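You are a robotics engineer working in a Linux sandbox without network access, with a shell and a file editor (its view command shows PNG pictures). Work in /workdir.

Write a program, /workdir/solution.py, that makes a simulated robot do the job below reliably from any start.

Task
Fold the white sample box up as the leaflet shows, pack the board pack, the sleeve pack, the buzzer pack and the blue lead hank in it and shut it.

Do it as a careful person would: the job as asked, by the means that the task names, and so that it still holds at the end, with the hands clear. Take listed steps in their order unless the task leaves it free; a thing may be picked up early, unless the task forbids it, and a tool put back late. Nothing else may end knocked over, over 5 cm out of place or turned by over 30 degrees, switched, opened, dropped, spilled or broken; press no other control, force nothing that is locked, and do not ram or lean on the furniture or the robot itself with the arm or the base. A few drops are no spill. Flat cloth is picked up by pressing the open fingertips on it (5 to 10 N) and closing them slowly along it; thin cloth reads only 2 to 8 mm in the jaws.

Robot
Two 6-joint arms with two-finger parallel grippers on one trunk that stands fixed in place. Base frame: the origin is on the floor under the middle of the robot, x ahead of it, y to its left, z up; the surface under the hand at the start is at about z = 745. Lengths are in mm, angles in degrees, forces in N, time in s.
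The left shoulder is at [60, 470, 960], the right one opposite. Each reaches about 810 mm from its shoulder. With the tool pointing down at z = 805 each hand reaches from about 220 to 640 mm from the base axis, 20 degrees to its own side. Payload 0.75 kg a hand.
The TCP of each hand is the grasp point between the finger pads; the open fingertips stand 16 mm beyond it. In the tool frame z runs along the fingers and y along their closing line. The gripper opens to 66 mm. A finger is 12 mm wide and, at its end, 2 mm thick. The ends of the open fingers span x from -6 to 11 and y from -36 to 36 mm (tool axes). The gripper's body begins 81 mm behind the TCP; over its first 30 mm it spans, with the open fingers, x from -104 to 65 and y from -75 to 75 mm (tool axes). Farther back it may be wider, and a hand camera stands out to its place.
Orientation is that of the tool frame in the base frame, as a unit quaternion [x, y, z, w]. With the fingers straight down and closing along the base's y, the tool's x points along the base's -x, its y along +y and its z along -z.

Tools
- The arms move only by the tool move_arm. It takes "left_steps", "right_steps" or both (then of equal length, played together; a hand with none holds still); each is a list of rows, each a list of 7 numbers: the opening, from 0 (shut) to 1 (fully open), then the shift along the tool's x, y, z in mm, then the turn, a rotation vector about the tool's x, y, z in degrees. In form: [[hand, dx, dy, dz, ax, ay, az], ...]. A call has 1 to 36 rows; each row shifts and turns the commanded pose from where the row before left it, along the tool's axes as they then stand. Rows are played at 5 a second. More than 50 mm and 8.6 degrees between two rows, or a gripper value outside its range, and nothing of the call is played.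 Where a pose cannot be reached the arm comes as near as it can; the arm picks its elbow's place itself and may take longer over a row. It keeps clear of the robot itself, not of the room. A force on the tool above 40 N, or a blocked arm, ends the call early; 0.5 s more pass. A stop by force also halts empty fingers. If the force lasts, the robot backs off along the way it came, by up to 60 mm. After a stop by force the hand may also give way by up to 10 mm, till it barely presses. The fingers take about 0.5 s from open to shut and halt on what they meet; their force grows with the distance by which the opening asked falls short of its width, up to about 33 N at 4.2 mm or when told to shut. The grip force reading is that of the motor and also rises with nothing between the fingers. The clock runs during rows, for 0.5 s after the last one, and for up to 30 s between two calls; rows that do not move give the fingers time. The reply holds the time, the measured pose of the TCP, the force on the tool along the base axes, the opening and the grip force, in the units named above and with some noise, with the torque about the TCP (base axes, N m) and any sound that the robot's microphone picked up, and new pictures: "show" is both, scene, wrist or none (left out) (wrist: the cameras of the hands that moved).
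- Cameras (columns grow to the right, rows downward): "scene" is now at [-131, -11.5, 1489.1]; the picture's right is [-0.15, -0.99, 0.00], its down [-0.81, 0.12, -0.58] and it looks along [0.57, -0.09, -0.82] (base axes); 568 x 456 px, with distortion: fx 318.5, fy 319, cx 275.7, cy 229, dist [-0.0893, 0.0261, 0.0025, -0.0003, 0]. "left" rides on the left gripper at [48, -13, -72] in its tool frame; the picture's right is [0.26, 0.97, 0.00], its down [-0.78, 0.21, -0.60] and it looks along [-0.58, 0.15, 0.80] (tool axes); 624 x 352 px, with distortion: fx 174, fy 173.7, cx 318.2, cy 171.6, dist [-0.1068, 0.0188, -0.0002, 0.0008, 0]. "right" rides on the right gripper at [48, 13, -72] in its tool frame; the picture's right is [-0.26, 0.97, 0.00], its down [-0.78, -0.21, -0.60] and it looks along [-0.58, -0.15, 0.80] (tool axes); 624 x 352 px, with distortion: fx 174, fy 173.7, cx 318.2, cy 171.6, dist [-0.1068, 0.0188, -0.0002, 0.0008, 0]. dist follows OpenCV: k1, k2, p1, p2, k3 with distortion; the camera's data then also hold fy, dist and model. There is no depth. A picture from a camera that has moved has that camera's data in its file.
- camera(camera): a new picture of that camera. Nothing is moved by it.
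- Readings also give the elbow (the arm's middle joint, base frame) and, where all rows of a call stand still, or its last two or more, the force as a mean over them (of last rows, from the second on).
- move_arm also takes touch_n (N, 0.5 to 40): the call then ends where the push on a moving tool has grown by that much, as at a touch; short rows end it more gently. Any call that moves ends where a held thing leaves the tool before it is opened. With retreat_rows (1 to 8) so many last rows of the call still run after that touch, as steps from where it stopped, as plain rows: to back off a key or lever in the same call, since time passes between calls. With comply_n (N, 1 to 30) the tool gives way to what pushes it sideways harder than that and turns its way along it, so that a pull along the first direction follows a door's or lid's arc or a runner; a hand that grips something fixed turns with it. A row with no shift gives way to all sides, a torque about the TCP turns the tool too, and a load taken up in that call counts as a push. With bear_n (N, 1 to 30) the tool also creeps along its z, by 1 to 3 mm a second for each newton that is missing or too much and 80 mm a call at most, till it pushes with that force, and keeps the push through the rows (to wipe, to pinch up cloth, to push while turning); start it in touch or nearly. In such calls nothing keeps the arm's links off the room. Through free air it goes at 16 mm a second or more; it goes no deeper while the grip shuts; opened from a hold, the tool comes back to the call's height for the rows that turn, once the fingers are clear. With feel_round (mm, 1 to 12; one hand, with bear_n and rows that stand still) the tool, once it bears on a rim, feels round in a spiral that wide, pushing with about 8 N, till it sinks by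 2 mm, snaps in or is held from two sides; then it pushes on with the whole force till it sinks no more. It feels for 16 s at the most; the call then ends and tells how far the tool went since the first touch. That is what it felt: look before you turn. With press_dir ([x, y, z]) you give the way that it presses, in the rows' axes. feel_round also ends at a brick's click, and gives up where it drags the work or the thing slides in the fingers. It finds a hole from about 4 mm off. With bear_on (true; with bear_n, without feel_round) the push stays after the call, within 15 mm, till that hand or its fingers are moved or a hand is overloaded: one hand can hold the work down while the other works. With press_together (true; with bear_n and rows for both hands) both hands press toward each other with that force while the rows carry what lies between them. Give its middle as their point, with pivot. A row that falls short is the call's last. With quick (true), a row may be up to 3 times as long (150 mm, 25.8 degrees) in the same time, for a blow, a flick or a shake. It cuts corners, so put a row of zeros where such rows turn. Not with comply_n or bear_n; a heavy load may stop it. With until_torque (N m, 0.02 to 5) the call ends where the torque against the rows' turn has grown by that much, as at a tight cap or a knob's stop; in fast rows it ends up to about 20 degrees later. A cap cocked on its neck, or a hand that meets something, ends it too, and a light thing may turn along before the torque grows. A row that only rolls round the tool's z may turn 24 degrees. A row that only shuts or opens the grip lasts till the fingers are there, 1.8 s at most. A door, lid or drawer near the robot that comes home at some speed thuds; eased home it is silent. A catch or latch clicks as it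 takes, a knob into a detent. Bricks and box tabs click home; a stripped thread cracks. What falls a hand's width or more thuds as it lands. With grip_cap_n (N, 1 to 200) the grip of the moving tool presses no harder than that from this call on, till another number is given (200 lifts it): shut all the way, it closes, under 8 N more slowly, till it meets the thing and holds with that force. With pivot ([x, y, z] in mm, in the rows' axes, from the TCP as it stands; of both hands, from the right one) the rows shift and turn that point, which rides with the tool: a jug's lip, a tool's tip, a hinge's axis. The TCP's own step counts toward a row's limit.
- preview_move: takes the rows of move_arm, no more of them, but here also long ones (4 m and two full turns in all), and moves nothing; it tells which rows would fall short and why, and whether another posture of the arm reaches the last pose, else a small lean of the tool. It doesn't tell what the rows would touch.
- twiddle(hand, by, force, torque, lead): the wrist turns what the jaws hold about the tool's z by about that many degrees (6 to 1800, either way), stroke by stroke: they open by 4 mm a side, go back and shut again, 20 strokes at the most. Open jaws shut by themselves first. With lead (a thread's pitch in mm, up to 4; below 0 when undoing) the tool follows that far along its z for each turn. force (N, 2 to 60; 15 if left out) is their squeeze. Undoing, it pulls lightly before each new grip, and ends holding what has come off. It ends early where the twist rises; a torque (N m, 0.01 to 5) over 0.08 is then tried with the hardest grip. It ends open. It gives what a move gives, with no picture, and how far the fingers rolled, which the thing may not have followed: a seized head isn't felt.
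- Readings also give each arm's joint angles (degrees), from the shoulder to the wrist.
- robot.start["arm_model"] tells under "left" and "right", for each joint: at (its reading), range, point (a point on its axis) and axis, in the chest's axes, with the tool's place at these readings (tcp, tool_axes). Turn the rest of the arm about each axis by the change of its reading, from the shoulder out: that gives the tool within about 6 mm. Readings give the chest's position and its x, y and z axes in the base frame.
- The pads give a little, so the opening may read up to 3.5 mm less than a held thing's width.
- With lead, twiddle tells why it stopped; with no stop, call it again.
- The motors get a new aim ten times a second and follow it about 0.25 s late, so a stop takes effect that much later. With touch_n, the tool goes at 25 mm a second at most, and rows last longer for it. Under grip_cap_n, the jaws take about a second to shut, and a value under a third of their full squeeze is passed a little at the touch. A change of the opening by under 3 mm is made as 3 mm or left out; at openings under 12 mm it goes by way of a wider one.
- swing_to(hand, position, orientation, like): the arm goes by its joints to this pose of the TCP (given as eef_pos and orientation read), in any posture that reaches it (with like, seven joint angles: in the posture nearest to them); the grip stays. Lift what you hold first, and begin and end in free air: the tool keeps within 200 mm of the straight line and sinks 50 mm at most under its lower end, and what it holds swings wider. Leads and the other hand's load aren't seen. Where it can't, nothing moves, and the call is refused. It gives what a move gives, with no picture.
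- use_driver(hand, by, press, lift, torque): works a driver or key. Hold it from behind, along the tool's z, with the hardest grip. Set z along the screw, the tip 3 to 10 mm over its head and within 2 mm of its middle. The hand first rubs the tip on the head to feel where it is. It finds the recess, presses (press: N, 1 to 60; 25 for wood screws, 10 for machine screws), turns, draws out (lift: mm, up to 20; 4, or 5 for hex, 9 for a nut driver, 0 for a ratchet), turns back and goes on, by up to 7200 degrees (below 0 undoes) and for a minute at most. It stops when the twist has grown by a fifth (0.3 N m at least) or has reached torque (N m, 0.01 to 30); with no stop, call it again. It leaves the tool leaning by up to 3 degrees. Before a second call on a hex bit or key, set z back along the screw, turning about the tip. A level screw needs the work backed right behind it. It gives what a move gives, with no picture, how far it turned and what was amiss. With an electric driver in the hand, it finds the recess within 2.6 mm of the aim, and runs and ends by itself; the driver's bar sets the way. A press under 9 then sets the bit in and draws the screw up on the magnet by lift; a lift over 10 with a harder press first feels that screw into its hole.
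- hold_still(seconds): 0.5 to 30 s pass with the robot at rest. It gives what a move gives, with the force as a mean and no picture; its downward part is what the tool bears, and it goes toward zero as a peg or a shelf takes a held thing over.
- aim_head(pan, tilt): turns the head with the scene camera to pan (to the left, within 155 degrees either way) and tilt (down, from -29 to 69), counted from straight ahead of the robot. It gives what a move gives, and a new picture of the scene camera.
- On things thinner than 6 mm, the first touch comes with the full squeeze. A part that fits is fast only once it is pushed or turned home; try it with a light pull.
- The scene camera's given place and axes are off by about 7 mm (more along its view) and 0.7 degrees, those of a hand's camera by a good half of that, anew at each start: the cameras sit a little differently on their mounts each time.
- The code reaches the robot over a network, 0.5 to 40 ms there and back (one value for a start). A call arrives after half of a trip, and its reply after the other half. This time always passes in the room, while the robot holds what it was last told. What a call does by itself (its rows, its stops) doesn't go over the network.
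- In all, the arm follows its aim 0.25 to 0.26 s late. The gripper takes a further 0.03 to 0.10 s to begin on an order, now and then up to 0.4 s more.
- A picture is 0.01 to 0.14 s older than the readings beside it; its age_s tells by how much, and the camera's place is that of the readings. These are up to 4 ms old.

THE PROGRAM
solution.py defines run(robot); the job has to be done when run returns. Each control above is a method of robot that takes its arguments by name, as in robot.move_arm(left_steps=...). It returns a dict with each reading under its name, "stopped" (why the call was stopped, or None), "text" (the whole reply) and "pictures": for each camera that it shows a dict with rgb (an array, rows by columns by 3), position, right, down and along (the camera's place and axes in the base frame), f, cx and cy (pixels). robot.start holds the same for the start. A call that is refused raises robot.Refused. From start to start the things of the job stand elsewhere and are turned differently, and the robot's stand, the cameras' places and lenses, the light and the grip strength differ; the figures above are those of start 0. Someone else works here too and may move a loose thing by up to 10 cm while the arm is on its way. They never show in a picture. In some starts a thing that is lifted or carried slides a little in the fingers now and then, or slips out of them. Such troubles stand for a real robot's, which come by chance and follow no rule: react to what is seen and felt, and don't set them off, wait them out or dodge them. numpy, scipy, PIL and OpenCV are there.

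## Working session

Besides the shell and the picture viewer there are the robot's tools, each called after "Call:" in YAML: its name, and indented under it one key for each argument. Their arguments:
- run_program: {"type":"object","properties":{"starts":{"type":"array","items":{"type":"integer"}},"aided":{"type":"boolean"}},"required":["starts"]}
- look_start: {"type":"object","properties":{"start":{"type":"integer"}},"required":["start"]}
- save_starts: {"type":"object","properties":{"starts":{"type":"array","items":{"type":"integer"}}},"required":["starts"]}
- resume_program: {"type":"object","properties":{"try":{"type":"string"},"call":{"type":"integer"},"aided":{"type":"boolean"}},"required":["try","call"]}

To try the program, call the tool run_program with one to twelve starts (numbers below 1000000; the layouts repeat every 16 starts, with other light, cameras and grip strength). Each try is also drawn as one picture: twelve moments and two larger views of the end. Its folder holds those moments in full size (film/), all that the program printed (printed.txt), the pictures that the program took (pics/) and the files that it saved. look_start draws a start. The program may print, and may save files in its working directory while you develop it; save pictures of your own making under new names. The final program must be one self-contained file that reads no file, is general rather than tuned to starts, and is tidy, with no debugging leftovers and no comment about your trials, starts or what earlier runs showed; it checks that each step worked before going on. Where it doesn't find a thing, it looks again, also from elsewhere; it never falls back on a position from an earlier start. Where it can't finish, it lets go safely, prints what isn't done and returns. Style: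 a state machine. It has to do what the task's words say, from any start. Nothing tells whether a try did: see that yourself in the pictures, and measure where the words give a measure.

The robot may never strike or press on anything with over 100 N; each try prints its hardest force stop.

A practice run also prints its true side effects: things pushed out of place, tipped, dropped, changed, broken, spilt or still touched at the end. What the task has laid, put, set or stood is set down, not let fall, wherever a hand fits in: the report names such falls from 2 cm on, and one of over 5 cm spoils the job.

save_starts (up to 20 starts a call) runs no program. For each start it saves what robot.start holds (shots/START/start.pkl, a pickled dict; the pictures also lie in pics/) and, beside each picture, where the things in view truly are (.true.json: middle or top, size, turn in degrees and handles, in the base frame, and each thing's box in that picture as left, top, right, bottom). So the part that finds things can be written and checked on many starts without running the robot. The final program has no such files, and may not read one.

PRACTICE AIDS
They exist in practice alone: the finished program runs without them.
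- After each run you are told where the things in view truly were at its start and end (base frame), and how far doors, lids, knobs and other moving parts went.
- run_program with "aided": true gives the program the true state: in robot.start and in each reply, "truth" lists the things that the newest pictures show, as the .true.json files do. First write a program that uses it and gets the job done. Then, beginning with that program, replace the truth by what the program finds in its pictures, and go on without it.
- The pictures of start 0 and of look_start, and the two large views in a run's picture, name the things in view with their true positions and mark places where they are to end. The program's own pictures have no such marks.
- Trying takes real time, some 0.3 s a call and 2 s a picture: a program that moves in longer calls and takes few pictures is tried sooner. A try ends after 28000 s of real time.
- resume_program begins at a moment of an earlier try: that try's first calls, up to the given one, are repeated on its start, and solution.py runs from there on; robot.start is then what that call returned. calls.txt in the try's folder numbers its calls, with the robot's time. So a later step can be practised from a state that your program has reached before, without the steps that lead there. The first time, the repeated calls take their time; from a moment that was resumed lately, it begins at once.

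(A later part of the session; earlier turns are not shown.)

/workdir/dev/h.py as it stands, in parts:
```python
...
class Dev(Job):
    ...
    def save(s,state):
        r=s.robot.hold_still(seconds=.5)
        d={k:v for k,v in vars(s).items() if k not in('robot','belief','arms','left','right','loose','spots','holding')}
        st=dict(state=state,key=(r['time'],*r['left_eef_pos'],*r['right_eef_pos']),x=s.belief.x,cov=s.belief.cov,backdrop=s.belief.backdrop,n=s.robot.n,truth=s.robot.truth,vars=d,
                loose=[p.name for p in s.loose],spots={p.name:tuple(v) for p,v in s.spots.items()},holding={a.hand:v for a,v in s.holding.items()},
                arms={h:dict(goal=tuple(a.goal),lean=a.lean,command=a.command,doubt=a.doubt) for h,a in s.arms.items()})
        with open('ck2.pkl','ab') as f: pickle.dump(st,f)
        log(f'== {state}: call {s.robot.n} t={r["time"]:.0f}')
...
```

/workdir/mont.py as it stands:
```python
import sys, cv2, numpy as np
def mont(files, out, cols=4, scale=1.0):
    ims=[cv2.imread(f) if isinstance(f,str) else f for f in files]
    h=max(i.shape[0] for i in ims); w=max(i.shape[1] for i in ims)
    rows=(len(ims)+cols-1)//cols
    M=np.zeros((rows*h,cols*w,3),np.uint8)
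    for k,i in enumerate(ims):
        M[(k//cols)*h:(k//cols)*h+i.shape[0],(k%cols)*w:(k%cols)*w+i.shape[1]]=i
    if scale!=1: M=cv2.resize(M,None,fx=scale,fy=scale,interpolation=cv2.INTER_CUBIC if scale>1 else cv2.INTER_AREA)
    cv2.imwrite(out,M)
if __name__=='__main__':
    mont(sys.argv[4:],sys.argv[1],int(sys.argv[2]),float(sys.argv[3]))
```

Call:
run_program:
  starts: [0,1,3,5]
  aided: true

```text
start 0: the program crashed; ended at 5 s after 3 calls; force stops 0; side effects: none; picture: runs/052_start0/film.png
truly, at the start (base frame, mm): white sample box middle [323.0, 157.0, 746.0], turned -15.0 degrees; board pack middle [537.0, -38.0, 755.0], turned 11.0 degrees; white sample box inside top [324.0, 158.0, 748.0], turned -15.0 degrees; sleeve pack middle [432.0, -53.0, 754.0], turned 56.0 degrees; buzzer pack middle [495.0, -153.0, 754.0], turned -14.0 degrees; blue lead hank middle [323.0, -251.0, 755.0], turned 108.0 degrees; white sample box right side middle [431.0, 127.0, 746.0], turned to 0.0 degrees (shut 90.0, open 0.0); white sample box right back ear middle [459.0, 228.0, 746.0], turned to 0.0 degrees (shut 90.0, open 0.0); white sample box right front ear middle [403.0, 26.0, 746.0], turned to -0.0 degrees (shut 90.0, open 0.0); white sample box back wall middle [351.0, 258.0, 746.0], turned to -0.0 degrees (shut 90.0, open 0.0); white sample box front wall middle [295.0, 56.0, 746.0], turned to -0.0 degrees (shut 90.0, open 0.0); white sample box wall top middle [288.0, 28.0, 746.0], turned to -0.0 degrees (shut 90.0, open 0.0); white sample box left side middle [215.0, 187.0, 746.0], turned to -0.0 degrees (shut 90.0, open 0.0); white sample box inner wall middle [280.0, 1.0, 746.0], turned to -0.0 degrees (shut 90.0, open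 0.0); white sample box right lid wing middle [476.0, 330.0, 746.0], turned to 0.0 degrees (shut 90.0, open 0.0); white sample box left back ear middle [243.0, 287.0, 746.0], turned to 0.0 degrees (shut 90.0, open 0.0)
truly, at the end (base frame, mm): white sample box middle [323.0, 157.0, 746.0], turned -15.0 degrees; board pack middle [537.0, -38.0, 755.0], turned 11.0 degrees; white sample box inside top [324.0, 158.0, 748.0], turned -15.0 degrees; sleeve pack middle [432.0, -53.0, 754.0], turned 56.0 degrees; buzzer pack middle [495.0, -153.0, 754.0], turned -14.0 degrees; blue lead hank middle [323.0, -251.0, 755.0], turned 108.0 degrees; white sample box left lid wing middle [280.0, 384.0, 746.0], turned to 0.0 degrees (shut 90.0, open 0.0); white sample box lid flap middle [403.0, 445.0, 746.0], turned to 0.0 degrees (shut 90.0, open 0.0); white sample box lid middle [377.0, 354.0, 746.0], turned to 0.0 degrees (shut 90.0, open 0.0); white sample box left back ear middle [243.0, 287.0, 746.0], turned to 0.0 degrees (shut 90.0, open 0.0); white sample box back wall middle [351.0, 258.0, 746.0], turned to -0.0 degrees (shut 90.0, open 0.0); white sample box right lid wing middle [476.0, 330.0, 746.0], turned to 0.0 degrees (shut 90.0, open 0.0); white sample box left side middle [215.0, 187.0, 746.0], turned to -0.0 degrees (shut 90.0, open 0.0); white sample box right back ear middle [459.0, 228.0, 746.0], turned to 0.0 degrees (shut 90.0, open 0.0); white sample box right side middle [431.0, 127.0, 746.0], turned to 0.0 degrees (shut 90.0, open 0.0); white sample box front wall middle [295.0, 56.0, 746.0], turned to -0.0 degrees (shut 90.0, open 0.0)
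truly, parts that move: white sample box right side turns from 90 (shut) to 0 (open) degrees: 0 at the start, 0 to 0 on the way, 0 at the end; white sample box right back ear turns from 90 (shut) to 0 (open) degrees: 0 at the start, 0 to 0 on the way, 0 at the end; white sample box right front ear turns from 90 (shut) to 0 (open) degrees: -0 at the start, -0 to -0 on the way, -0 at the end; white sample box back wall turns from 90 (shut) to 0 (open) degrees: -0 at the start, -0 to -0 on the way, -0 at the end; white sample box front wall turns from 90 (shut) to 0 (open) degrees: -0 at the start, -0 to -0 on the way, -0 at the end; white sample box wall top turns from 90 (shut) to 0 (open) degrees: -0 at the start, -0 to -0 on the way, -0 at the end; white sample box left side turns from 90 (shut) to 0 (open) degrees: -0 at the start, -0 to -0 on the way, -0 at the end; white sample box inner wall turns from 90 (shut) to 0 (open) degrees: -0 at the start, -0 to -0 on the way, -0 at the end
Traceback (most recent call last):
  File "solution.py", line 4, in run
    def run(robot): drive(robot,troubles=1)
                    ~~~~~^^^^^^^^^^^^^^^^^^
  File "/workdir/dev/h.py", line 135, in drive
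    j.save(state)
    ~~~~~~^^^^^^^
  File "/workdir/dev/h.py", line 104, in save
    with open('ck2.pkl','ab') as f: pickle.dump(st,f)
                                    ~~~~~~~~~~~^^^^^^
AttributeError: Can't get local object 'drive.<locals>.note'

start 1: the program crashed; ended at 6 s after 3 calls; force stops 0; side effects: none; picture: runs/052_start1/film.png
truly, at the start (base frame, mm): white sample box middle [377.0, 215.0, 746.0], turned 32.0 degrees; board pack middle [427.0, -55.0, 755.0], turned -7.0 degrees; white sample box inside top [376.0, 216.0, 748.0], turned 32.0 degrees; sleeve pack middle [313.0, -139.0, 754.0], turned -118.0 degrees; buzzer pack middle [570.0, 3.0, 754.0], turned 9.0 degrees; blue lead hank middle [410.0, -147.0, 755.0], turned 127.0 degrees; white sample box right side middle [473.0, 274.0, 746.0], turned to -0.0 degrees (shut 90.0, open 0.0); white sample box right back ear middle [418.0, 362.0, 746.0], turned to 0.0 degrees (shut 90.0, open 0.0); white sample box back wall middle [322.0, 304.0, 746.0], turned to -0.0 degrees (shut 90.0, open 0.0); white sample box right front ear middle [528.0, 185.0, 746.0], turned to -0.0 degrees (shut 90.0, open 0.0); white sample box right lid wing middle [354.0, 445.0, 746.0], turned to 0.0 degrees (shut 90.0, open 0.0); leaflet middle [714.0, 234.0, 878.0], turned -90.0 degrees; white sample box front wall middle [432.0, 126.0, 746.0], turned to -0.0 degrees (shut 90.0, open 0.0); white sample box lid middle [270.0, 389.0, 746.0], turned to -0.0 degrees (shut 90.0, open 0.0); white sample box wall top middle [448.0, 101.0, 746.0], turned to -0.0 degrees (shut 90.0, open 0.0); white sample box left side middle [282.0, 156.0, 746.0], turned to 0.0 degrees (shut 90.0, open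 0.0)
truly, at the end (base frame, mm): white sample box middle [377.0, 215.0, 746.0], turned 32.0 degrees; board pack middle [427.0, -55.0, 755.0], turned -7.0 degrees; white sample box inside top [376.0, 216.0, 748.0], turned 32.0 degrees; sleeve pack middle [313.0, -139.0, 754.0], turned -118.0 degrees; buzzer pack middle [570.0, 3.0, 754.0], turned 9.0 degrees; blue lead hank middle [410.0, -147.0, 755.0], turned 127.0 degrees; white sample box lid middle [270.0, 389.0, 746.0], turned to -0.0 degrees (shut 90.0, open 0.0); white sample box right lid wing middle [354.0, 445.0, 746.0], turned to 0.0 degrees (shut 90.0, open 0.0); white sample box lid flap middle [220.0, 469.0, 746.0], turned to 0.0 degrees (shut 90.0, open 0.0); white sample box back wall middle [322.0, 304.0, 746.0], turned to -0.0 degrees (shut 90.0, open 0.0); white sample box left lid wing middle [182.0, 338.0, 746.0], turned to 0.0 degrees (shut 90.0, open 0.0); white sample box right back ear middle [418.0, 362.0, 746.0], turned to 0.0 degrees (shut 90.0, open 0.0); white sample box left back ear middle [227.0, 245.0, 746.0], turned to 0.0 degrees (shut 90.0, open 0.0); white sample box right side middle [473.0, 274.0, 746.0], turned to -0.0 degrees (shut 90.0, open 0.0); white sample box left side middle [282.0, 156.0, 746.0], turned to 0.0 degrees (shut 90.0, open 0.0); white sample box front wall middle [432.0, 126.0, 746.0], turned to -0.0 degrees (shut 90.0, open 0.0)
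truly, parts that move: white sample box right side turns from 90 (shut) to 0 (open) degrees: -0 at the start, -0 to -0 on the way, -0 at the end; white sample box right back ear turns from 90 (shut) to 0 (open) degrees: 0 at the start, 0 to 0 on the way, 0 at the end; white sample box back wall turns from 90 (shut) to 0 (open) degrees: -0 at the start, -0 to -0 on the way, -0 at the end; white sample box right front ear turns from 90 (shut) to 0 (open) degrees: -0 at the start, -0 to -0 on the way, -0 at the end; white sample box right lid wing turns from 90 (shut) to 0 (open) degrees: 0 at the start, 0 to 0 on the way, 0 at the end; white sample box front wall turns from 90 (shut) to 0 (open) degrees: -0 at the start, -0 to -0 on the way, -0 at the end; white sample box lid turns from 90 (shut) to 0 (open) degrees: -0 at the start, -0 to -0 on the way, -0 at the end; white sample box wall top turns from 90 (shut) to 0 (open) degrees: -0 at the start, -0 to -0 on the way, -0 at the end
Traceback (most recent call last):
  File "solution.py", line 4, in run
    def run(robot): drive(robot,troubles=1)
                    ~~~~~^^^^^^^^^^^^^^^^^^
  File "/workdir/dev/h.py", line 135, in drive
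    j.save(state)
    ~~~~~~^^^^^^^
  File "/workdir/dev/h.py", line 104, in save
    with open('ck2.pkl','ab') as f: pickle.dump(st,f)
                                    ~~~~~~~~~~~^^^^^^
AttributeError: Can't get local object 'drive.<locals>.note'

start 3: the program crashed; ended at 5 s after 3 calls; force stops 0; side effects: none; picture: runs/052_start3/film.png
truly, at the start (base frame, mm): white sample box middle [496.0, 202.0, 746.0], turned -4.0 degrees; board pack middle [576.0, -38.0, 755.0], turned -151.0 degrees; white sample box inside top [496.0, 204.0, 748.0], turned -4.0 degrees; sleeve pack middle [391.0, -178.0, 754.0], turned 65.0 degrees; buzzer pack middle [554.0, -271.0, 754.0], turned 6.0 degrees; blue lead hank middle [474.0, -107.0, 755.0], turned 128.0 degrees; white sample box left front ear middle [376.0, 105.0, 746.0], turned to -0.0 degrees (shut 90.0, open 0.0); white sample box left side middle [384.0, 210.0, 746.0], turned to -0.0 degrees (shut 90.0, open 0.0); white sample box front wall middle [488.0, 97.0, 746.0], turned to -0.0 degrees (shut 90.0, open 0.0); white sample box wall top middle [486.0, 68.0, 746.0], turned to -0.0 degrees (shut 90.0, open 0.0); white sample box inner wall middle [484.0, 40.0, 746.0], turned to -0.0 degrees (shut 90.0, open 0.0); white sample box left back ear middle [391.0, 314.0, 746.0], turned to 0.0 degrees (shut 90.0, open 0.0); white sample box back wall middle [503.0, 306.0, 746.0], turned to -0.0 degrees (shut 90.0, open 0.0); white sample box right front ear middle [600.0, 89.0, 746.0], turned to -0.0 degrees (shut 90.0, open 0.0); white sample box right side middle [608.0, 194.0, 746.0], turned to -0.0 degrees (shut 90.0, open 0.0); white sample box left lid wing middle [409.0,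 416.0, 746.0], turned to 0.0 degrees (shut 90.0, open 0.0)
truly, at the end (base frame, mm): white sample box middle [496.0, 202.0, 746.0], turned -4.0 degrees; board pack middle [576.0, -38.0, 755.0], turned -151.0 degrees; white sample box inside top [496.0, 204.0, 748.0], turned -4.0 degrees; sleeve pack middle [391.0, -178.0, 754.0], turned 65.0 degrees; buzzer pack middle [554.0, -271.0, 754.0], turned 6.0 degrees; blue lead hank middle [474.0, -107.0, 755.0], turned 128.0 degrees; white sample box left lid wing middle [409.0, 416.0, 746.0], turned to 0.0 degrees (shut 90.0, open 0.0); white sample box left back ear middle [391.0, 314.0, 746.0], turned to 0.0 degrees (shut 90.0, open 0.0); white sample box lid middle [510.0, 406.0, 746.0], turned to 0.0 degrees (shut 90.0, open 0.0); white sample box left side middle [384.0, 210.0, 746.0], turned to -0.0 degrees (shut 90.0, open 0.0); white sample box lid flap middle [517.0, 500.0, 746.0], turned to 0.0 degrees (shut 90.0, open 0.0); white sample box back wall middle [503.0, 306.0, 746.0], turned to -0.0 degrees (shut 90.0, open 0.0); white sample box right lid wing middle [612.0, 402.0, 746.0], turned to 0.0 degrees (shut 90.0, open 0.0); white sample box left front ear middle [376.0, 105.0, 746.0], turned to -0.0 degrees (shut 90.0, open 0.0); white sample box right back ear middle [615.0, 298.0, 746.0], turned to 0.0 degrees (shut 90.0, open 0.0); white sample box front wall middle [488.0, 97.0, 746.0], turned to -0.0 degrees (shut 90.0, open 0.0)
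truly, parts that move: white sample box left front ear turns from 90 (shut) to 0 (open) degrees: -0 at the start, -0 to -0 on the way, -0 at the end; white sample box left side turns from 90 (shut) to 0 (open) degrees: -0 at the start, -0 to -0 on the way, -0 at the end; white sample box front wall turns from 90 (shut) to 0 (open) degrees: -0 at the start, -0 to -0 on the way, -0 at the end; white sample box wall top turns from 90 (shut) to 0 (open) degrees: -0 at the start, -0 to -0 on the way, -0 at the end; white sample box inner wall turns from 90 (shut) to 0 (open) degrees: -0 at the start, -0 to -0 on the way, -0 at the end; white sample box left back ear turns from 90 (shut) to 0 (open) degrees: 0 at the start, 0 to 0 on the way, 0 at the end; white sample box back wall turns from 90 (shut) to 0 (open) degrees: -0 at the start, -0 to -0 on the way, -0 at the end; white sample box right front ear turns from 90 (shut) to 0 (open) degrees: -0 at the start, -0 to -0 on the way, -0 at the end
Traceback (most recent call last):
  File "solution.py", line 4, in run
    def run(robot): drive(robot,troubles=1)
                    ~~~~~^^^^^^^^^^^^^^^^^^
  File "/workdir/dev/h.py", line 135, in drive
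    j.save(state)
    ~~~~~~^^^^^^^
  File "/workdir/dev/h.py", line 104, in save
    with open('ck2.pkl','ab') as f: pickle.dump(st,f)
                                    ~~~~~~~~~~~^^^^^^
AttributeError: Can't get local object 'drive.<locals>.note'

start 5: the program crashed; ended at 7 s after 3 calls; force stops 0; side effects: none; picture: runs/052_start5/film.png
truly, at the start (base frame, mm): white sample box middle [328.0, 86.0, 746.0], turned 12.0 degrees; board pack middle [330.0, -187.0, 755.0], turned 115.0 degrees; white sample box inside top [327.0, 88.0, 748.0], turned 12.0 degrees; sleeve pack middle [494.0, -329.0, 754.0], turned 46.0 degrees; buzzer pack middle [497.0, -119.0, 754.0], turned -140.0 degrees; blue lead hank middle [318.0, -301.0, 755.0], turned -18.0 degrees; white sample box front wall middle [350.0, -16.0, 746.0], turned to -0.0 degrees (shut 90.0, open 0.0); white sample box left front ear middle [240.0, -40.0, 746.0], turned to -0.0 degrees (shut 90.0, open 0.0); white sample box left side middle [218.0, 63.0, 746.0], turned to 0.0 degrees (shut 90.0, open 0.0); white sample box wall top middle [356.0, -44.0, 746.0], turned to -0.0 degrees (shut 90.0, open 0.0); white sample box inner wall middle [362.0, -72.0, 746.0], turned to -0.0 degrees (shut 90.0, open 0.0); white sample box right front ear middle [459.0, 7.0, 746.0], turned to -0.0 degrees (shut 90.0, open 0.0); white sample box back wall middle [306.0, 189.0, 746.0], turned to -0.0 degrees (shut 90.0, open 0.0); white sample box left back ear middle [197.0, 165.0, 746.0], turned to 0.0 degrees (shut 90.0, open 0.0); white sample box right side middle [438.0, 110.0, 746.0], turned to -0.0 degrees (shut 90.0, open 0.0); white sample box right back ear middle [416.0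, 212.0, 746.0], turned to 0.0 degrees (shut 90.0, open 0.0)
truly, at the end (base frame, mm): white sample box middle [328.0, 86.0, 746.0], turned 12.0 degrees; board pack middle [330.0, -187.0, 755.0], turned 115.0 degrees; white sample box inside top [327.0, 88.0, 748.0], turned 12.0 degrees; sleeve pack middle [494.0, -329.0, 754.0], turned 46.0 degrees; buzzer pack middle [497.0, -119.0, 754.0], turned -140.0 degrees; blue lead hank middle [318.0, -301.0, 755.0], turned -18.0 degrees; white sample box lid flap middle [265.0, 379.0, 746.0], turned to 0.0 degrees (shut 90.0, open 0.0); white sample box lid middle [285.0, 286.0, 746.0], turned to 0.0 degrees (shut 90.0, open 0.0); white sample box right lid wing middle [384.0, 310.0, 746.0], turned to 0.0 degrees (shut 90.0, open 0.0); white sample box left lid wing middle [185.0, 268.0, 746.0], turned to 0.0 degrees (shut 90.0, open 0.0); white sample box back wall middle [306.0, 189.0, 746.0], turned to -0.0 degrees (shut 90.0, open 0.0); white sample box right back ear middle [416.0, 212.0, 746.0], turned to 0.0 degrees (shut 90.0, open 0.0); white sample box left back ear middle [197.0, 165.0, 746.0], turned to 0.0 degrees (shut 90.0, open 0.0); white sample box right side middle [438.0, 110.0, 746.0], turned to -0.0 degrees (shut 90.0, open 0.0); white sample box inner wall middle [362.0, -72.0, 746.0], turned to -0.0 degrees (shut 90.0, open 0.0); white sample box left side middle [218.0, 63.0, 746.0], turned to 0.0 degrees (shut 90.0, open 0.0)
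truly, parts that move: white sample box front wall turns from 90 (shut) to 0 (open) degrees: -0 at the start, -0 to -0 on the way, -0 at the end; white sample box left front ear turns from 90 (shut) to 0 (open) degrees: -0 at the start, -0 to -0 on the way, -0 at the end; white sample box left side turns from 90 (shut) to 0 (open) degrees: 0 at the start, 0 to 0 on the way, 0 at the end; white sample box wall top turns from 90 (shut) to 0 (open) degrees: -0 at the start, -0 to -0 on the way, -0 at the end; white sample box inner wall turns from 90 (shut) to 0 (open) degrees: -0 at the start, -0 to -0 on the way, -0 at the end; white sample box right front ear turns from 90 (shut) to 0 (open) degrees: -0 at the start, -0 to -0 on the way, -0 at the end; white sample box back wall turns from 90 (shut) to 0 (open) degrees: -0 at the start, -0 to -0 on the way, -0 at the end; white sample box left back ear turns from 90 (shut) to 0 (open) degrees: 0 at the start, 0 to 0 on the way, 0 at the end
Traceback (most recent call last):
  File "solution.py", line 4, in run
    def run(robot): drive(robot,troubles=1)
                    ~~~~~^^^^^^^^^^^^^^^^^^
  File "/workdir/dev/h.py", line 135, in drive
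    j.save(state)
    ~~~~~~^^^^^^^
  File "/workdir/dev/h.py", line 104, in save
    with open('ck2.pkl','ab') as f: pickle.dump(st,f)
                                    ~~~~~~~~~~~^^^^^^
AttributeError: Can't get local object 'drive.<locals>.note'
```

```bash
cd /workdir; sed -i "s/not in('robot','belief',/not in('note','robot','belief',/" dev/h.py; rm -rf runs/052*
```

```text
(no output)
```

Call:
run_program:
  starts: [0,1,3,5]
  aided: true

```text
start 0: the program ran to its end; ended at 658 s after 268 calls; force stops 0; side effects: none; picture: runs/053_start0/film.png
truly, at the start (base frame, mm): white sample box middle [323.0, 157.0, 746.0], turned -15.0 degrees; board pack middle [537.0, -38.0, 755.0], turned 11.0 degrees; white sample box inside top [324.0, 158.0, 748.0], turned -15.0 degrees; sleeve pack middle [432.0, -53.0, 754.0], turned 56.0 degrees; buzzer pack middle [495.0, -153.0, 754.0], turned -14.0 degrees; blue lead hank middle [323.0, -251.0, 755.0], turned 108.0 degrees; white sample box right side middle [431.0, 127.0, 746.0], turned to 0.0 degrees (shut 90.0, open 0.0); white sample box right back ear middle [459.0, 228.0, 746.0], turned to 0.0 degrees (shut 90.0, open 0.0); white sample box right front ear middle [403.0, 26.0, 746.0], turned to -0.0 degrees (shut 90.0, open 0.0); white sample box back wall middle [351.0, 258.0, 746.0], turned to -0.0 degrees (shut 90.0, open 0.0); white sample box front wall middle [295.0, 56.0, 746.0], turned to -0.0 degrees (shut 90.0, open 0.0); white sample box wall top middle [288.0, 28.0, 746.0], turned to -0.0 degrees (shut 90.0, open 0.0); white sample box left side middle [215.0, 187.0, 746.0], turned to -0.0 degrees (shut 90.0, open 0.0); white sample box inner wall middle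 [280.0, 1.0, 746.0], turned to -0.0 degrees (shut 90.0, open 0.0); white sample box right lid wing middle [476.0, 330.0, 746.0], turned to 0.0 degrees (shut 90.0, open 0.0); white sample box left back ear middle [243.0, 287.0, 746.0], turned to 0.0 degrees (shut 90.0, open 0.0)
truly, at the end (base frame, mm): white sample box middle [385.0, 31.0, 746.0], turned -5.0 degrees; board pack middle [463.0, -335.0, 755.0], turned 0.0 degrees; white sample box inside top [385.0, 33.0, 748.0], turned -5.0 degrees; sleeve pack middle [417.0, -249.0, 754.0], turned -2.0 degrees; buzzer pack middle [369.0, -333.0, 754.0], turned 0.0 degrees; blue lead hank middle [323.0, -251.0, 755.0], turned 108.0 degrees; white sample box lid flap middle [401.0, 221.0, 932.0], turned to -2.5 degrees (shut 90.0, open 0.0); white sample box left lid wing middle [314.0, 171.0, 858.0], turned to 87.0 degrees (shut 90.0, open 0.0); white sample box lid middle [398.0, 180.0, 847.0], turned to 24.1 degrees (shut 90.0, open 0.0); white sample box right lid wing middle [479.0, 157.0, 858.0], turned to 86.8 degrees (shut 90.0, open 0.0); white sample box left back ear middle [333.0, 114.0, 772.0], turned to 86.2 degrees (shut 90.0, open 0.0); white sample box back wall middle [393.0, 130.0, 763.0], turned to 40.6 degrees (shut 90.0, open 0.0); white sample box right back ear middle [450.0, 103.0, 773.0], turned to 87.7 degrees (shut 90.0, open 0.0); white sample box wall top middle [378.0, -44.0, 798.0], turned to 77.0 degrees (shut 90.0, open 0.0); white sample box left side middle [298.0, 39.0, 772.0], turned to 89.4 degrees (shut 90.0, open 0.0); white sample box front wall middle [378.0, -48.0, 772.0], turned to 89.6 degrees (shut 90.0, open 0.0)
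truly, parts that move: white sample box right side turns from 90 (shut) to 0 (open) degrees: 0 at the start, 0 to 152.2 on the way, 88.7 at the end; white sample box right back ear turns from 90 (shut) to 0 (open) degrees: 0 at the start, -49 to 147.4 on the way, 87.7 at the end; white sample box right front ear turns from 90 (shut) to 0 (open) degrees: -0 at the start, -49 to 147.5 on the way, 89.6 at the end; white sample box back wall turns from 90 (shut) to 0 (open) degrees: -0 at the start, -1 to 40.7 on the way, 40.6 at the end; white sample box front wall turns from 90 (shut) to 0 (open) degrees: -0 at the start, -1.3 to 90.3 on the way, 89.6 at the end; white sample box wall top turns from 90 (shut) to 0 (open) degrees: -0 at the start, -0.2 to 83.8 on the way, 77 at the end; white sample box left side turns from 90 (shut) to 0 (open) degrees: -0 at the start, -0 to 156.5 on the way, 89.4 at the end; white sample box inner wall turns from 90 (shut) to 0 (open) degrees: -0 at the start, -0.1 to 108.9 on the way, 102 at the end
TROUBLE in wings call 219: the box is not seen [1422, 1402, 1361, 804]
TROUBLE in wings call 258: the box is not seen [1422, 1413, 1361, 804]
ended at wings t 658 calls 268 real 327

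start 1: the program ran to its end; ended at 671 s after 275 calls; force stops 0; side effects: none; picture: runs/053_start1/film.png
truly, at the start (base frame, mm): white sample box middle [377.0, 215.0, 746.0], turned 32.0 degrees; board pack middle [427.0, -55.0, 755.0], turned -7.0 degrees; white sample box inside top [376.0, 216.0, 748.0], turned 32.0 degrees; sleeve pack middle [313.0, -139.0, 754.0], turned -118.0 degrees; buzzer pack middle [570.0, 3.0, 754.0], turned 9.0 degrees; blue lead hank middle [410.0, -147.0, 755.0], turned 127.0 degrees; white sample box right side middle [473.0, 274.0, 746.0], turned to -0.0 degrees (shut 90.0, open 0.0); white sample box right back ear middle [418.0, 362.0, 746.0], turned to 0.0 degrees (shut 90.0, open 0.0); white sample box back wall middle [322.0, 304.0, 746.0], turned to -0.0 degrees (shut 90.0, open 0.0); white sample box right front ear middle [528.0, 185.0, 746.0], turned to -0.0 degrees (shut 90.0, open 0.0); white sample box right lid wing middle [354.0, 445.0, 746.0], turned to 0.0 degrees (shut 90.0, open 0.0); leaflet middle [714.0, 234.0, 878.0], turned -90.0 degrees; white sample box front wall middle [432.0, 126.0, 746.0], turned to -0.0 degrees (shut 90.0, open 0.0); white sample box lid middle [270.0, 389.0, 746.0], turned to -0.0 degrees (shut 90.0, open 0.0); white sample box wall top middle [448.0, 101.0, 746.0], turned to -0.0 degrees (shut 90.0, open 0.0); white sample box left side middle [282.0, 156.0, 746.0], turned to 0.0 degrees (shut 90.0, open 0.0)
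truly, at the end (base frame, mm): white sample box middle [390.0, 31.0, 746.0], turned -5.0 degrees; board pack middle [308.0, -196.0, 755.0], turned -2.0 degrees; white sample box inside top [390.0, 33.0, 748.0], turned -5.0 degrees; sleeve pack middle [353.0, -281.0, 754.0], turned 180.0 degrees; buzzer pack middle [455.0, -226.0, 754.0], turned 0.0 degrees; blue lead hank middle [451.0, -282.0, 755.0], turned 179.0 degrees; white sample box lid flap middle [406.0, 224.0, 929.0], turned to -4.1 degrees (shut 90.0, open 0.0); white sample box left lid wing middle [319.0, 173.0, 855.0], turned to 88.0 degrees (shut 90.0, open 0.0); white sample box lid middle [403.0, 182.0, 844.0], turned to 28.6 degrees (shut 90.0, open 0.0); white sample box right lid wing middle [484.0, 159.0, 855.0], turned to 87.6 degrees (shut 90.0, open 0.0); white sample box left back ear middle [339.0, 113.0, 772.0], turned to 86.2 degrees (shut 90.0, open 0.0); white sample box back wall middle [398.0, 130.0, 762.0], turned to 36.3 degrees (shut 90.0, open 0.0); white sample box right back ear middle [454.0, 103.0, 772.0], turned to 87.6 degrees (shut 90.0, open 0.0); white sample box wall top middle [384.0, -45.0, 798.0], turned to 77.2 degrees (shut 90.0, open 0.0); white sample box front wall middle [384.0, -48.0, 772.0], turned to 89.6 degrees (shut 90.0, open 0.0); white sample box left side middle [304.0, 38.0, 772.0], turned to 89.9 degrees (shut 90.0, open 0.0)
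truly, parts that move: white sample box right side turns from 90 (shut) to 0 (open) degrees: -0 at the start, -0 to 150.2 on the way, 89.8 at the end; white sample box right back ear turns from 90 (shut) to 0 (open) degrees: 0 at the start, -42.4 to 147.1 on the way, 87.6 at the end; white sample box back wall turns from 90 (shut) to 0 (open) degrees: -0 at the start, -0.9 to 36.3 on the way, 36.3 at the end; white sample box right front ear turns from 90 (shut) to 0 (open) degrees: -0 at the start, -42.5 to 148.3 on the way, 89.6 at the end; white sample box right lid wing turns from 90 (shut) to 0 (open) degrees: 0 at the start, 0 to 146.8 on the way, 87.6 at the end; white sample box front wall turns from 90 (shut) to 0 (open) degrees: -0 at the start, -3.3 to 90 on the way, 89.6 at the end; white sample box lid turns from 90 (shut) to 0 (open) degrees: -0 at the start, -0.7 to 59.1 on the way, 28.6 at the end; white sample box wall top turns from 90 (shut) to 0 (open) degrees: -0 at the start, -0.2 to 89.7 on the way, 77.2 at the end
TROUBLE in wings call 248: the box is not seen [1422, 1413, 1361, 804]
TROUBLE in wings call 265: the box is not seen [1422, 1402, 1361, 804]
ended at wings t 671 calls 275 real 336

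start 3: the program ran to its end; ended at 491 s after 206 calls; force stops 1, the hardest at 46 N; side effects: kit box roll is still touched; kit box left dust is still touched; picture: runs/053_start3/film.png
truly, at the start (base frame, mm): white sample box middle [496.0, 202.0, 746.0], turned -4.0 degrees; board pack middle [576.0, -38.0, 755.0], turned -151.0 degrees; white sample box inside top [496.0, 204.0, 748.0], turned -4.0 degrees; sleeve pack middle [391.0, -178.0, 754.0], turned 65.0 degrees; buzzer pack middle [554.0, -271.0, 754.0], turned 6.0 degrees; blue lead hank middle [474.0, -107.0, 755.0], turned 128.0 degrees; white sample box left front ear middle [376.0, 105.0, 746.0], turned to -0.0 degrees (shut 90.0, open 0.0); white sample box left side middle [384.0, 210.0, 746.0], turned to -0.0 degrees (shut 90.0, open 0.0); white sample box front wall middle [488.0, 97.0, 746.0], turned to -0.0 degrees (shut 90.0, open 0.0); white sample box wall top middle [486.0, 68.0, 746.0], turned to -0.0 degrees (shut 90.0, open 0.0); white sample box inner wall middle [484.0, 40.0, 746.0], turned to -0.0 degrees (shut 90.0, open 0.0); white sample box left back ear middle [391.0, 314.0, 746.0], turned to 0.0 degrees (shut 90.0, open 0.0); white sample box back wall middle [503.0, 306.0, 746.0], turned to -0.0 degrees (shut 90.0, open 0.0); white sample box right front ear middle [600.0, 89.0, 746.0], turned to -0.0 degrees (shut 90.0, open 0.0); white sample box right side middle [608.0, 194.0, 746.0], turned to -0.0 degrees (shut 90.0, open 0.0); white sample box left lid wing middle [409.0, 416.0, 746.0], turned to 0.0 degrees (shut 90.0, open 0.0)
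truly, at the end (base frame, mm): white sample box middle [284.0, -338.0, 869.0], turned -5.0 degrees; board pack middle [459.0, -256.0, 755.0], turned -179.0 degrees; white sample box inside top [284.0, -336.0, 870.0], turned -5.0 degrees; buzzer pack middle [554.0, -271.0, 754.0], turned 6.0 degrees; white sample box wall top middle [278.0, -397.0, 961.0], turned to 20.9 degrees (shut 90.0, open 0.0); white sample box inner wall middle [280.0, -383.0, 986.0], turned to 1.5 degrees (shut 90.0, open 0.0); white sample box front wall middle [278.0, -403.0, 933.0], turned to 70.1 degrees (shut 90.0, open 0.0); white sample box right front ear middle [337.0, -398.0, 930.0], turned to 87.6 degrees (shut 90.0, open 0.0); white sample box left front ear middle [214.0, -385.0, 936.0], turned to 84.7 degrees (shut 90.0, open 0.0); white sample box right side middle [372.0, -334.0, 892.0], turned to 87.7 degrees (shut 90.0, open 0.0); white sample box left side middle [192.0, -318.0, 891.0], turned to 75.1 degrees (shut 90.0, open 0.0); white sample box right back ear middle [350.0, -263.0, 855.0], turned to 86.4 degrees (shut 90.0, open 0.0); white sample box back wall middle [292.0, -246.0, 821.0], turned to 5.7 degrees (shut 90.0, open 0.0); white sample box left back ear middle [219.0, -234.0, 849.0], turned to 46.0 degrees (shut 90.0, open 0.0); white sample box lid middle [300.0, -153.0, 786.0], turned to 3.4 degrees (shut 90.0, open 0.0); white sample box right lid wing middle [401.0, -159.0, 784.0], turned to 0.1 degrees (shut 90.0, open 0.0)
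truly, parts that move: white sample box left front ear turns from 90 (shut) to 0 (open) degrees: -0 at the start, -56.7 to 141.6 on the way, 84.7 at the end; white sample box left side turns from 90 (shut) to 0 (open) degrees: -0 at the start, -0 to 154.1 on the way, 75.1 at the end; white sample box front wall turns from 90 (shut) to 0 (open) degrees: -0 at the start, -4 to 91.3 on the way, 70.1 at the end; white sample box wall top turns from 90 (shut) to 0 (open) degrees: -0 at the start, -0.2 to 38.7 on the way, 20.9 at the end; white sample box inner wall turns from 90 (shut) to 0 (open) degrees: -0 at the start, -0.1 to 11.2 on the way, 1.5 at the end; white sample box left back ear turns from 90 (shut) to 0 (open) degrees: 0 at the start, -56.7 to 143.9 on the way, 46 at the end; white sample box back wall turns from 90 (shut) to 0 (open) degrees: -0 at the start, -0.9 to 15.1 on the way, 5.7 at the end; white sample box right front ear turns from 90 (shut) to 0 (open) degrees: -0 at the start, -46.8 to 146.6 on the way, 87.6 at the end
TROUBLE in lock call 183: a move ended early: stopped in row 5 (right hand): the force on the tool passed its limit at 46 N (the readings are from after the stop); the commanded pose is now the measured one [1351, 733, 727]
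TROUBLE in lock call 196: the box is not seen [1349, 1149, 818, 804]
ended at lock t 491 calls 206 real 245

start 5: the program ran to its end; ended at 328 s after 140 calls; force stops 1, the hardest at 40 N; side effects: none; picture: runs/053_start5/film.png
truly, at the start (base frame, mm): white sample box middle [328.0, 86.0, 746.0], turned 12.0 degrees; board pack middle [330.0, -187.0, 755.0], turned 115.0 degrees; white sample box inside top [327.0, 88.0, 748.0], turned 12.0 degrees; sleeve pack middle [494.0, -329.0, 754.0], turned 46.0 degrees; buzzer pack middle [497.0, -119.0, 754.0], turned -140.0 degrees; blue lead hank middle [318.0, -301.0, 755.0], turned -18.0 degrees; white sample box front wall middle [350.0, -16.0, 746.0], turned to -0.0 degrees (shut 90.0, open 0.0); white sample box left front ear middle [240.0, -40.0, 746.0], turned to -0.0 degrees (shut 90.0, open 0.0); white sample box left side middle [218.0, 63.0, 746.0], turned to 0.0 degrees (shut 90.0, open 0.0); white sample box wall top middle [356.0, -44.0, 746.0], turned to -0.0 degrees (shut 90.0, open 0.0); white sample box inner wall middle [362.0, -72.0, 746.0], turned to -0.0 degrees (shut 90.0, open 0.0); white sample box right front ear middle [459.0, 7.0, 746.0], turned to -0.0 degrees (shut 90.0, open 0.0); white sample box back wall middle [306.0, 189.0, 746.0], turned to -0.0 degrees (shut 90.0, open 0.0); white sample box left back ear middle [197.0, 165.0, 746.0], turned to 0.0 degrees (shut 90.0, open 0.0); white sample box right side middle [438.0, 110.0, 746.0], turned to -0.0 degrees (shut 90.0, open 0.0); white sample box right back ear middle [416.0, 212.0, 746.0], turned to 0.0 degrees (shut 90.0, open 0.0)
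truly, at the end (base frame, mm): white sample box middle [376.0, 201.0, 747.0], turned 0.0 degrees; board pack middle [330.0, -187.0, 755.0], turned 115.0 degrees; white sample box inside top [376.0, 203.0, 748.0], turned 0.0 degrees; sleeve pack middle [494.0, -329.0, 754.0], turned 46.0 degrees; buzzer pack middle [410.0, -282.0, 754.0], turned 180.0 degrees; blue lead hank middle [318.0, -301.0, 755.0], turned -18.0 degrees; white sample box left lid wing middle [276.0, 409.0, 747.0], turned to 0.1 degrees (shut 90.0, open 0.0); white sample box left back ear middle [276.0, 302.0, 773.0], turned to -31.4 degrees (shut 90.0, open 0.0); white sample box lid middle [377.0, 405.0, 746.0], turned to 0.0 degrees (shut 90.0, open 0.0); white sample box lid flap middle [378.0, 500.0, 747.0], turned to 0.1 degrees (shut 90.0, open 0.0); white sample box back wall middle [377.0, 306.0, 747.0], turned to -0.0 degrees (shut 90.0, open 0.0); white sample box right back ear middle [435.0, 277.0, 773.0], turned to 88.2 degrees (shut 90.0, open 0.0); white sample box right lid wing middle [479.0, 408.0, 747.0], turned to 0.1 degrees (shut 90.0, open 0.0); white sample box left side middle [291.0, 201.0, 772.0], turned to 92.1 degrees (shut 90.0, open 0.0); white sample box right side middle [464.0, 200.0, 772.0], turned to 88.5 degrees (shut 90.0, open 0.0); white sample box left front ear middle [275.0, 101.0, 773.0], turned to -31.4 degrees (shut 90.0, open 0.0)
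truly, parts that move: white sample box front wall turns from 90 (shut) to 0 (open) degrees: -0 at the start, -0.4 to 0.8 on the way, 0 at the end; white sample box left front ear turns from 90 (shut) to 0 (open) degrees: -0 at the start, -57.5 to 0.4 on the way, -31.4 at the end; white sample box left side turns from 90 (shut) to 0 (open) degrees: 0 at the start, 0 to 154.3 on the way, 92.1 at the end; white sample box wall top turns from 90 (shut) to 0 (open) degrees: -0 at the start, -0.2 to -0 on the way, -0.1 at the end; white sample box inner wall turns from 90 (shut) to 0 (open) degrees: -0 at the start, -0 to 0.4 on the way, 0.1 at the end; white sample box right front ear turns from 90 (shut) to 0 (open) degrees: -0 at the start, -32.7 to -0 on the way, -15.9 at the end; white sample box back wall turns from 90 (shut) to 0 (open) degrees: -0 at the start, -0.5 to 0.2 on the way, -0 at the end; white sample box left back ear turns from 90 (shut) to 0 (open) degrees: 0 at the start, -57.4 to 0.3 on the way, -31.4 at the end
TROUBLE in sides call 70: a move ended early: stopped in row 15 (left hand): the force on the tool passed its limit at 40 N (the readings are from after the stop); the commanded pose is now the measured one [1129, 1116, 1024, 733, 727]
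TROUBLE in ears call 130: the box is not seen [1270, 1251, 818, 804]
ended at ears t 328 calls 140 real 157
```

```bash
cd /workdir; awk '/== back/{p=1} p' runs/053_start0/log.txt | cut -c1-230 | head -80
```

```text
== back: call 196 t=482
[197] release:1181 l [-84.   57.5  73.2] lag [-0.1  1.9  2. ] o 29.6 ls=90 rs=89 fw=90 lw=1
[198] hold_front:1162 r [  0.1 -76.3  81.8] lag [-0.1  0.6 -0.3] o 40.3 ls=90 rs=89 fw=90 lw=1
[199] hold_front:1162 SEE right (71, 1) [373.9  18.2  -0.8] err [ 1.3 -1.   0.2] fw=90/90 rs=90/89 ls=89/90
[200] hold_front:1163 r [ -0.8 -75.6  22.6] lag [ 0.8 -0.1 -1.1] o 40.3 ls=90 rs=89 fw=90 lw=1
[201] hold_front:1164 r [ -0.6 -75.8  21.2] lag [0.6 0.1 0.3] o 8.4 ls=90 rs=89 fw=90 lw=1
[202] carry:843 r [ 16.1 -70.8  21.7] lag [ 0.   2.1 -0.2] o 8.4 ls=90 rs=89 fw=90 lw=1
[203] back:1371 l [ -1.7 298.9 205. ] lag [ 1.7 -0.1  0.4] o 65.7 ls=90 rs=89 fw=90 lw?=1
[204] tipped:1195 r [ -0.1 -87.8  20.4] lag [0.1 0.7 0.6] o 8.4 ls=90 rs=89 fw=90 lid=-1 lw?=1
[205] back:1373 l [  0.4 249.7 178.5] lag [-0.4  0.1  1.9] o 65.7 ls=90 rs=89 fw=90 lid=-1 lw=1
[206] back:1375 l [  0.3 248.8 177.2] lag [-0.3  1.   3.2] o 1.9 ls=90 rs=89 fw=90 lid=-1 flap=1 lw=1
[207] back:1377 l [ -0.   65.4 216.8] lag [ 0.  -2.   0.7] o 1.9 ls=90 rs=89 fw=90 lid=11 lw=1
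[207] back:1377 r [  1.1 -77.9  22.1] lag [-1.1  2.2 -0.6] o 8.4 ls=90 rs=89 fw=90 lid=11 lw=1
[209] back:1380 l [ -0.1  39.5 213.8] lag [ 0.1  1.1 -0.2] o 1.9 ls=90 rs=89 fw=90 lid=13 lw=1
[210] back:1381 l [ -0.3  96.6 199.1] lag [ 0.3 -0.3 -1.9] o 1.9 ls=90 rs=89 fw=90 lid=53 lw=1
[212] back:1384 l [ -0.1 194.5 179.9] lag [0.1 0.1 0.8] o 1.9 ls=90 rs=89 fw=90 lid=24 lw=1
[213] release:1181 l [ -0.6 219.9 227.3] lag [ 0.6 -0.3  2.5] o 29.6 ls=90 rs=89 fw=90 lid=24 lw?=1
[214] back:1387 SEE scene ('FAIL', [(59, 273), (148, 117), (127, 102), (102, 193)]) [389.  25.   0.] err [-0.4 -1.2  0.3] fw=90/90 bw=37/-0 lid=25/24 rs=90/89 ls=89/90
[215] back:1387 SEE left (165, 12) [391.6  22.7  -0.2] err [ 2.3 -3.5  0.2] fw=90/90 bw=38/-0 lid=25/24 rs=89/89 ls=88/90
== wings: call 216 t=535
[217] carry:843 r [ -7.4 -64.1  21.8] lag [ 1.3  0.7 -0.3] o 8.4 ls=90 rs=89 fw=90 lid?=24 lw?=1
[218] fold_wing:1402 SEE scene ('FAIL', [(162, 14), (98, 148), (192, 65), (182, 66)]) [365.  30.  18.] err [ 5.2 -2.8  0.4] fw=90/90 bw=38/-0 lid=25/24 rs=89/89 ls=88/90
[219] fold_wing:1402 SEE right ('FAIL', [(192, 65), (182, 66), (22, 1), (23, 1)]) [365.  30.  18.] err [ 5.3 -2.6  0.2] fw=90/90 bw=38/-0 lid=25/24 rs=89/89 ls=88/90
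TROUBLE in wings call 219: the box is not seen [1422, 1402, 1361, 804]
[220] step:1533 peek [365.  30.  18.] err [ 5.3 -2.6  0.2] fw=90/90 bw=38/-0 lid=25/24 rs=89/89 ls=88/90
[221] step:1533 peek [365.  30.  18.] err [ 5.3 -2.6  0.2] fw=90/90 bw=38/-0 lid=25/24 rs=89/89 ls=88/90
[222] step:1533 peek [365.  30.  18.] err [ 5.3 -2.6  0.2] fw=90/90 bw=38/-0 lid=25/24 rs=89/89 ls=88/90
[223] let_go:1522 r [ -3.6 -74.1  22.3] lag [ 1.1  0.6 -0.8] o 28.1 ls=90 rs=89 fw=90 lid?=24 lw?=1
[224] let_go:1522 r [-12.8 -76.7  69.6] lag [0.6 3.3 0.9] o 28.1 ls=90 rs=89 fw=90 lid?=24 lw?=1
[225] let_go:1522 l [ 90.7 197.3 231.6] lag [-1.5 -0.6 -1.8] o 49.8 ls=90 rs=89 fw=90 lid?=24 lw?=1
[226] let_go:1522 l [ 95.1 218.4 272.4] lag [ 1.1 -0.1  2. ] o 49.8 ls=90 rs=89 fw=90 lid?=24 lw?=1
[227] park:740 r [-213.9 -415.7  216.4] lag [ 0.4  1.4 -1.8] o 66.1 ls=90 rs=89 fw?=90 bw=39 lid=24 lw=1
[228] park:740 l [ 52.3 403.1 211.9] lag [-0.   0.5  2.8] o 65.7 ls?=90 rs?=89 fw?=90 bw=39 lid=24 lw=1
== wings: call 229 t=553
[230] hold_front:1162 r [  1.4 -78.8  80.1] lag [-1.4  3.1  1.4] o 39.9 ls=90 rs=89 fw=90 bw=39 lid?=24 lw?=1
[231] hold_front:1162 SEE right (43, 2) [362.   31.4  17.8] err [ 2.2 -1.2  0.1] fw=90/90 bw=38/39 lid=25/24 rs=89/89 ls=88/90
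[232] hold_front:1163 r [ -0.2 -76.4  19.9] lag [0.2 0.7 1.6] o 39.9 ls=90 rs=89 fw=90 bw=39 lid?=24 lw?=1
[233] hold_front:1164 r [ -0.  -76.2  19.4] lag [0.  0.5 2.1] o 8.4 ls=90 rs=89 fw=90 bw=39 lid?=24 lw?=1
[234] carry:843 r [  2.2 -77.9  19.8] lag [ 0.4 -0.   1.7] o 8.4 ls=90 rs=89 fw=90 bw=39 lid?=24 lw?=1
[235] fold_wing:1402 SEE scene (187, 55) [364.9  31.6  17.9] err [2.3 0.2 0. ] fw=90/90 bw=39/39 lid=23/24 rs=89/89 ls=88/90
[236] fold_wing:1404 l [127.9 152.5 225.3] lag [ 2.2 -1.   0.5] o 65.7 ls=90 rs=89 fw=90 bw?=39 lid?=24 lw?=1
[237] tipped:1195 r [ -0.5 -81.6  20. ] lag [0.5 1.5 2. ] o 8.4 ls=90 rs=89 fw=90 bw?=39 lid?=24 lw?=1
[238] fold_wing:1406 l [110.9 138.1 180.9] lag [ 2.1  0.4 -0.2] o 65.7 ls=90 rs=89 fw=90 bw?=39 lid=24 lw?=1
[239] fold_wing:1408 l [109.9 138.1 178.4] lag [3.1 0.4 2.3] o 1.9 ls=90 rs=89 fw=90 bw?=39 lid=24 lw?=1
[240] fold_wing:1409 l [ 60.6 129.3 184.7] lag [-6.7 -3.4 -0.4] o 3.0 ls=90 rs=89 fw=90 bw?=39 lid=16 flap=-14 lw?=1 rw=144
[242] fold_wing:1411 l [ 82.1 108.7 190. ] lag [-0.1  0.1 -0.8] o 1.9 ls=90 rs=89 fw=90 bw?=39 lid=23 flap=-2 lw?=1 rw=88
[243] release:1181 l [ 80.7 105.1 241.9] lag [ 1.3 -0.3  2.2] o 30.0 ls=90 rs=89 fw=90 bw?=39 lid=23 flap=-2 lw?=1 rw=87
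[244] tipped:1201 r [  0.1 -76.8  21.7] lag [-0.1  1.1 -0.2] o 8.4 ls=90 rs=89 fw=90 bw?=39 lid?=23 flap=-2 lw?=1 rw=87
[245] fold_wing:1413 SEE scene (161, 26) [367.9  31.6  17.4] err [ 3.5 -0.8  0.2] fw=90/90 bw=40/39 lid=23/23 rs=89/89 rw=87/87 ls=88/90
[246] carry:843 r [-11.6 -76.6  21.7] lag [ 0.7  0.5 -0.1] o 8.4 ls=90 rs=89 fw=90 bw?=39 lid=23 flap=-2 lw?=1 rw=87
[247] fold_wing:1402 SEE scene (141, 24) [386.6  29.   -4. ] err [ 3.2 -3.  -0.1] fw=90/90 bw=37/39 lid=25/23 rs=89/89 rw=87/87 ls=88/90
[248] fold_wing:1404 l [-131.6  152.1  225.3] lag [1.5 0.8 0.1] o 65.7 ls=90 rs=89 fw=90 bw?=39 lid?=23 flap=-2 lw=1 rw?=87
[249] tipped:1195 r [ -2.  -80.9  20.4] lag [2.  0.6 1.6] o 8.4 ls=90 rs=89 fw=90 bw?=39 lid?=23 flap=-2 lw=1 rw?=87
[250] fold_wing:1406 l [-112.3  141.1  181. ] lag [-0.7 -1.2 -0.8] o 65.7 ls=90 rs=89 fw=90 bw?=39 lid=23 flap=-2 lw=1 rw?=87
[251] fold_wing:1408 l [-111.6  141.1  179.1] lag [-1.4 -1.3  1. ] o 1.9 ls=90 rs=89 fw=90 bw?=39 lid=23 flap=-2 rw?=87
[252] fold_wing:1409 l [-57.1 127.4 183.3] lag [ 3.2 -0.1  0.5] o 3.0 ls=90 rs=89 fw=90 bw?=39 lid=16 flap=-13 lw=144 rw?=87
[254] fold_wing:1411 l [-81.1 109.6 188.9] lag [-0.9  0.4 -0.2] o 1.9 ls=90 rs=89 fw=90 bw?=39 lid=24 flap=-2 lw=89 rw?=87
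[255] release:1181 l [-82.  105.1 243.6] lag [-0.   1.2  0. ] o 30.0 ls=90 rs=89 fw=90 bw?=39 lid=24 flap=-2 lw=87 rw?=87
[256] tipped:1201 r [  0.1 -75.2  21.8] lag [-0.1 -0.5 -0.3] o 8.4 ls=90 rs=89 fw=90 bw?=39 lid?=24 flap=-2 lw=87 rw?=87
[257] fold_wing:1413 SEE scene ('FAIL', [(92, 76), (117, 55), (117, 55), (115, 79)]) [386.6  29.   -4. ] err [ 2.2 -2.   0.6] fw=90/90 in=99/103 bw=37/39 lid=25/24 rs=89/89 rw=87/87 ls=88/90 lw=88/87
[258] fold_wing:1413 SEE left ('FAIL', [(128, 67), (100, 83), (125, 65), (128, 67)]) [386.6  29.   -4. ] err [ 2.2 -2.   0.6] fw=90/90 in=99/103 bw=37/41 lid=25/24 rs=89/89 rw=87/87 ls=88/90 lw=88/87
TROUBLE in wings call 258: the box is not seen [1422, 1413, 1361, 804]
[259] step:1533 peek [386.6  29.   -4. ] err [ 2.2 -2.   0.6] fw=90/90 in=99/103 bw=37/41 lid=25/24 rs=89/89 rw=87/87 ls=88/90 lw=88/87
[260] step:1533 peek [386.6  29.   -4. ] err [ 2.2 -2.   0.6] fw=90/90 in=99/103 bw=37/41 lid=25/24 rs=89/89 rw=87/87 ls=88/90 lw=88/87
[261] step:1533 peek [386.6  29.   -4. ] err [ 2.2 -2.   0.6] fw=90/90 in=99/103 bw=37/41 lid=25/24 rs=89/89 rw=87/87 ls=88/90 lw=88/87
[262] let_go:1522 r [  0.1 -75.1  22. ] lag [-0.1 -0.6 -0.5] o 28.1 ls=89 rs=89 fw=90 bw=41 lid?=24 flap=-2 lw=87 rw?=87
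[263] let_go:1522 r [-10.8 -74.3  70.4] lag [ 1.  -1.4  0.2] o 28.1 ls=89 rs=89 fw=90 bw=41 lid?=24 flap=-2 lw=87 rw?=87
[264] let_go:1522 l [-81.7 104.2 247.9] lag [-0.3  2.1 -4.3] o 49.8 ls=89 rs=89 fw=90 bw=41 lid?=24 flap=-2 lw=87 rw?=87
[265] let_go:1522 l [-82.8 102.2 293.9] lag [ 0.8  0.6 -0.4] o 49.8 ls=89 rs=89 fw=90 bw=41 lid?=24 flap=-2 lw=87 rw?=87
[266] park:740 r [ -63.1 -463.9  214.1] lag [-0.8 -0.8  0.5] o 66.1 ls=89 rs?=89 fw?=90 bw=41 lid=24 flap=-2 lw=87 rw=87
[267] park:740 l [-125.4  391.6  215.6] lag [ 0.8  1.6 -0.9] o 65.7 ls=89 rs?=89 fw=90 bw=41 lid=24 flap=-2 lw=87 rw=87
== wings: call 268 t=658
```

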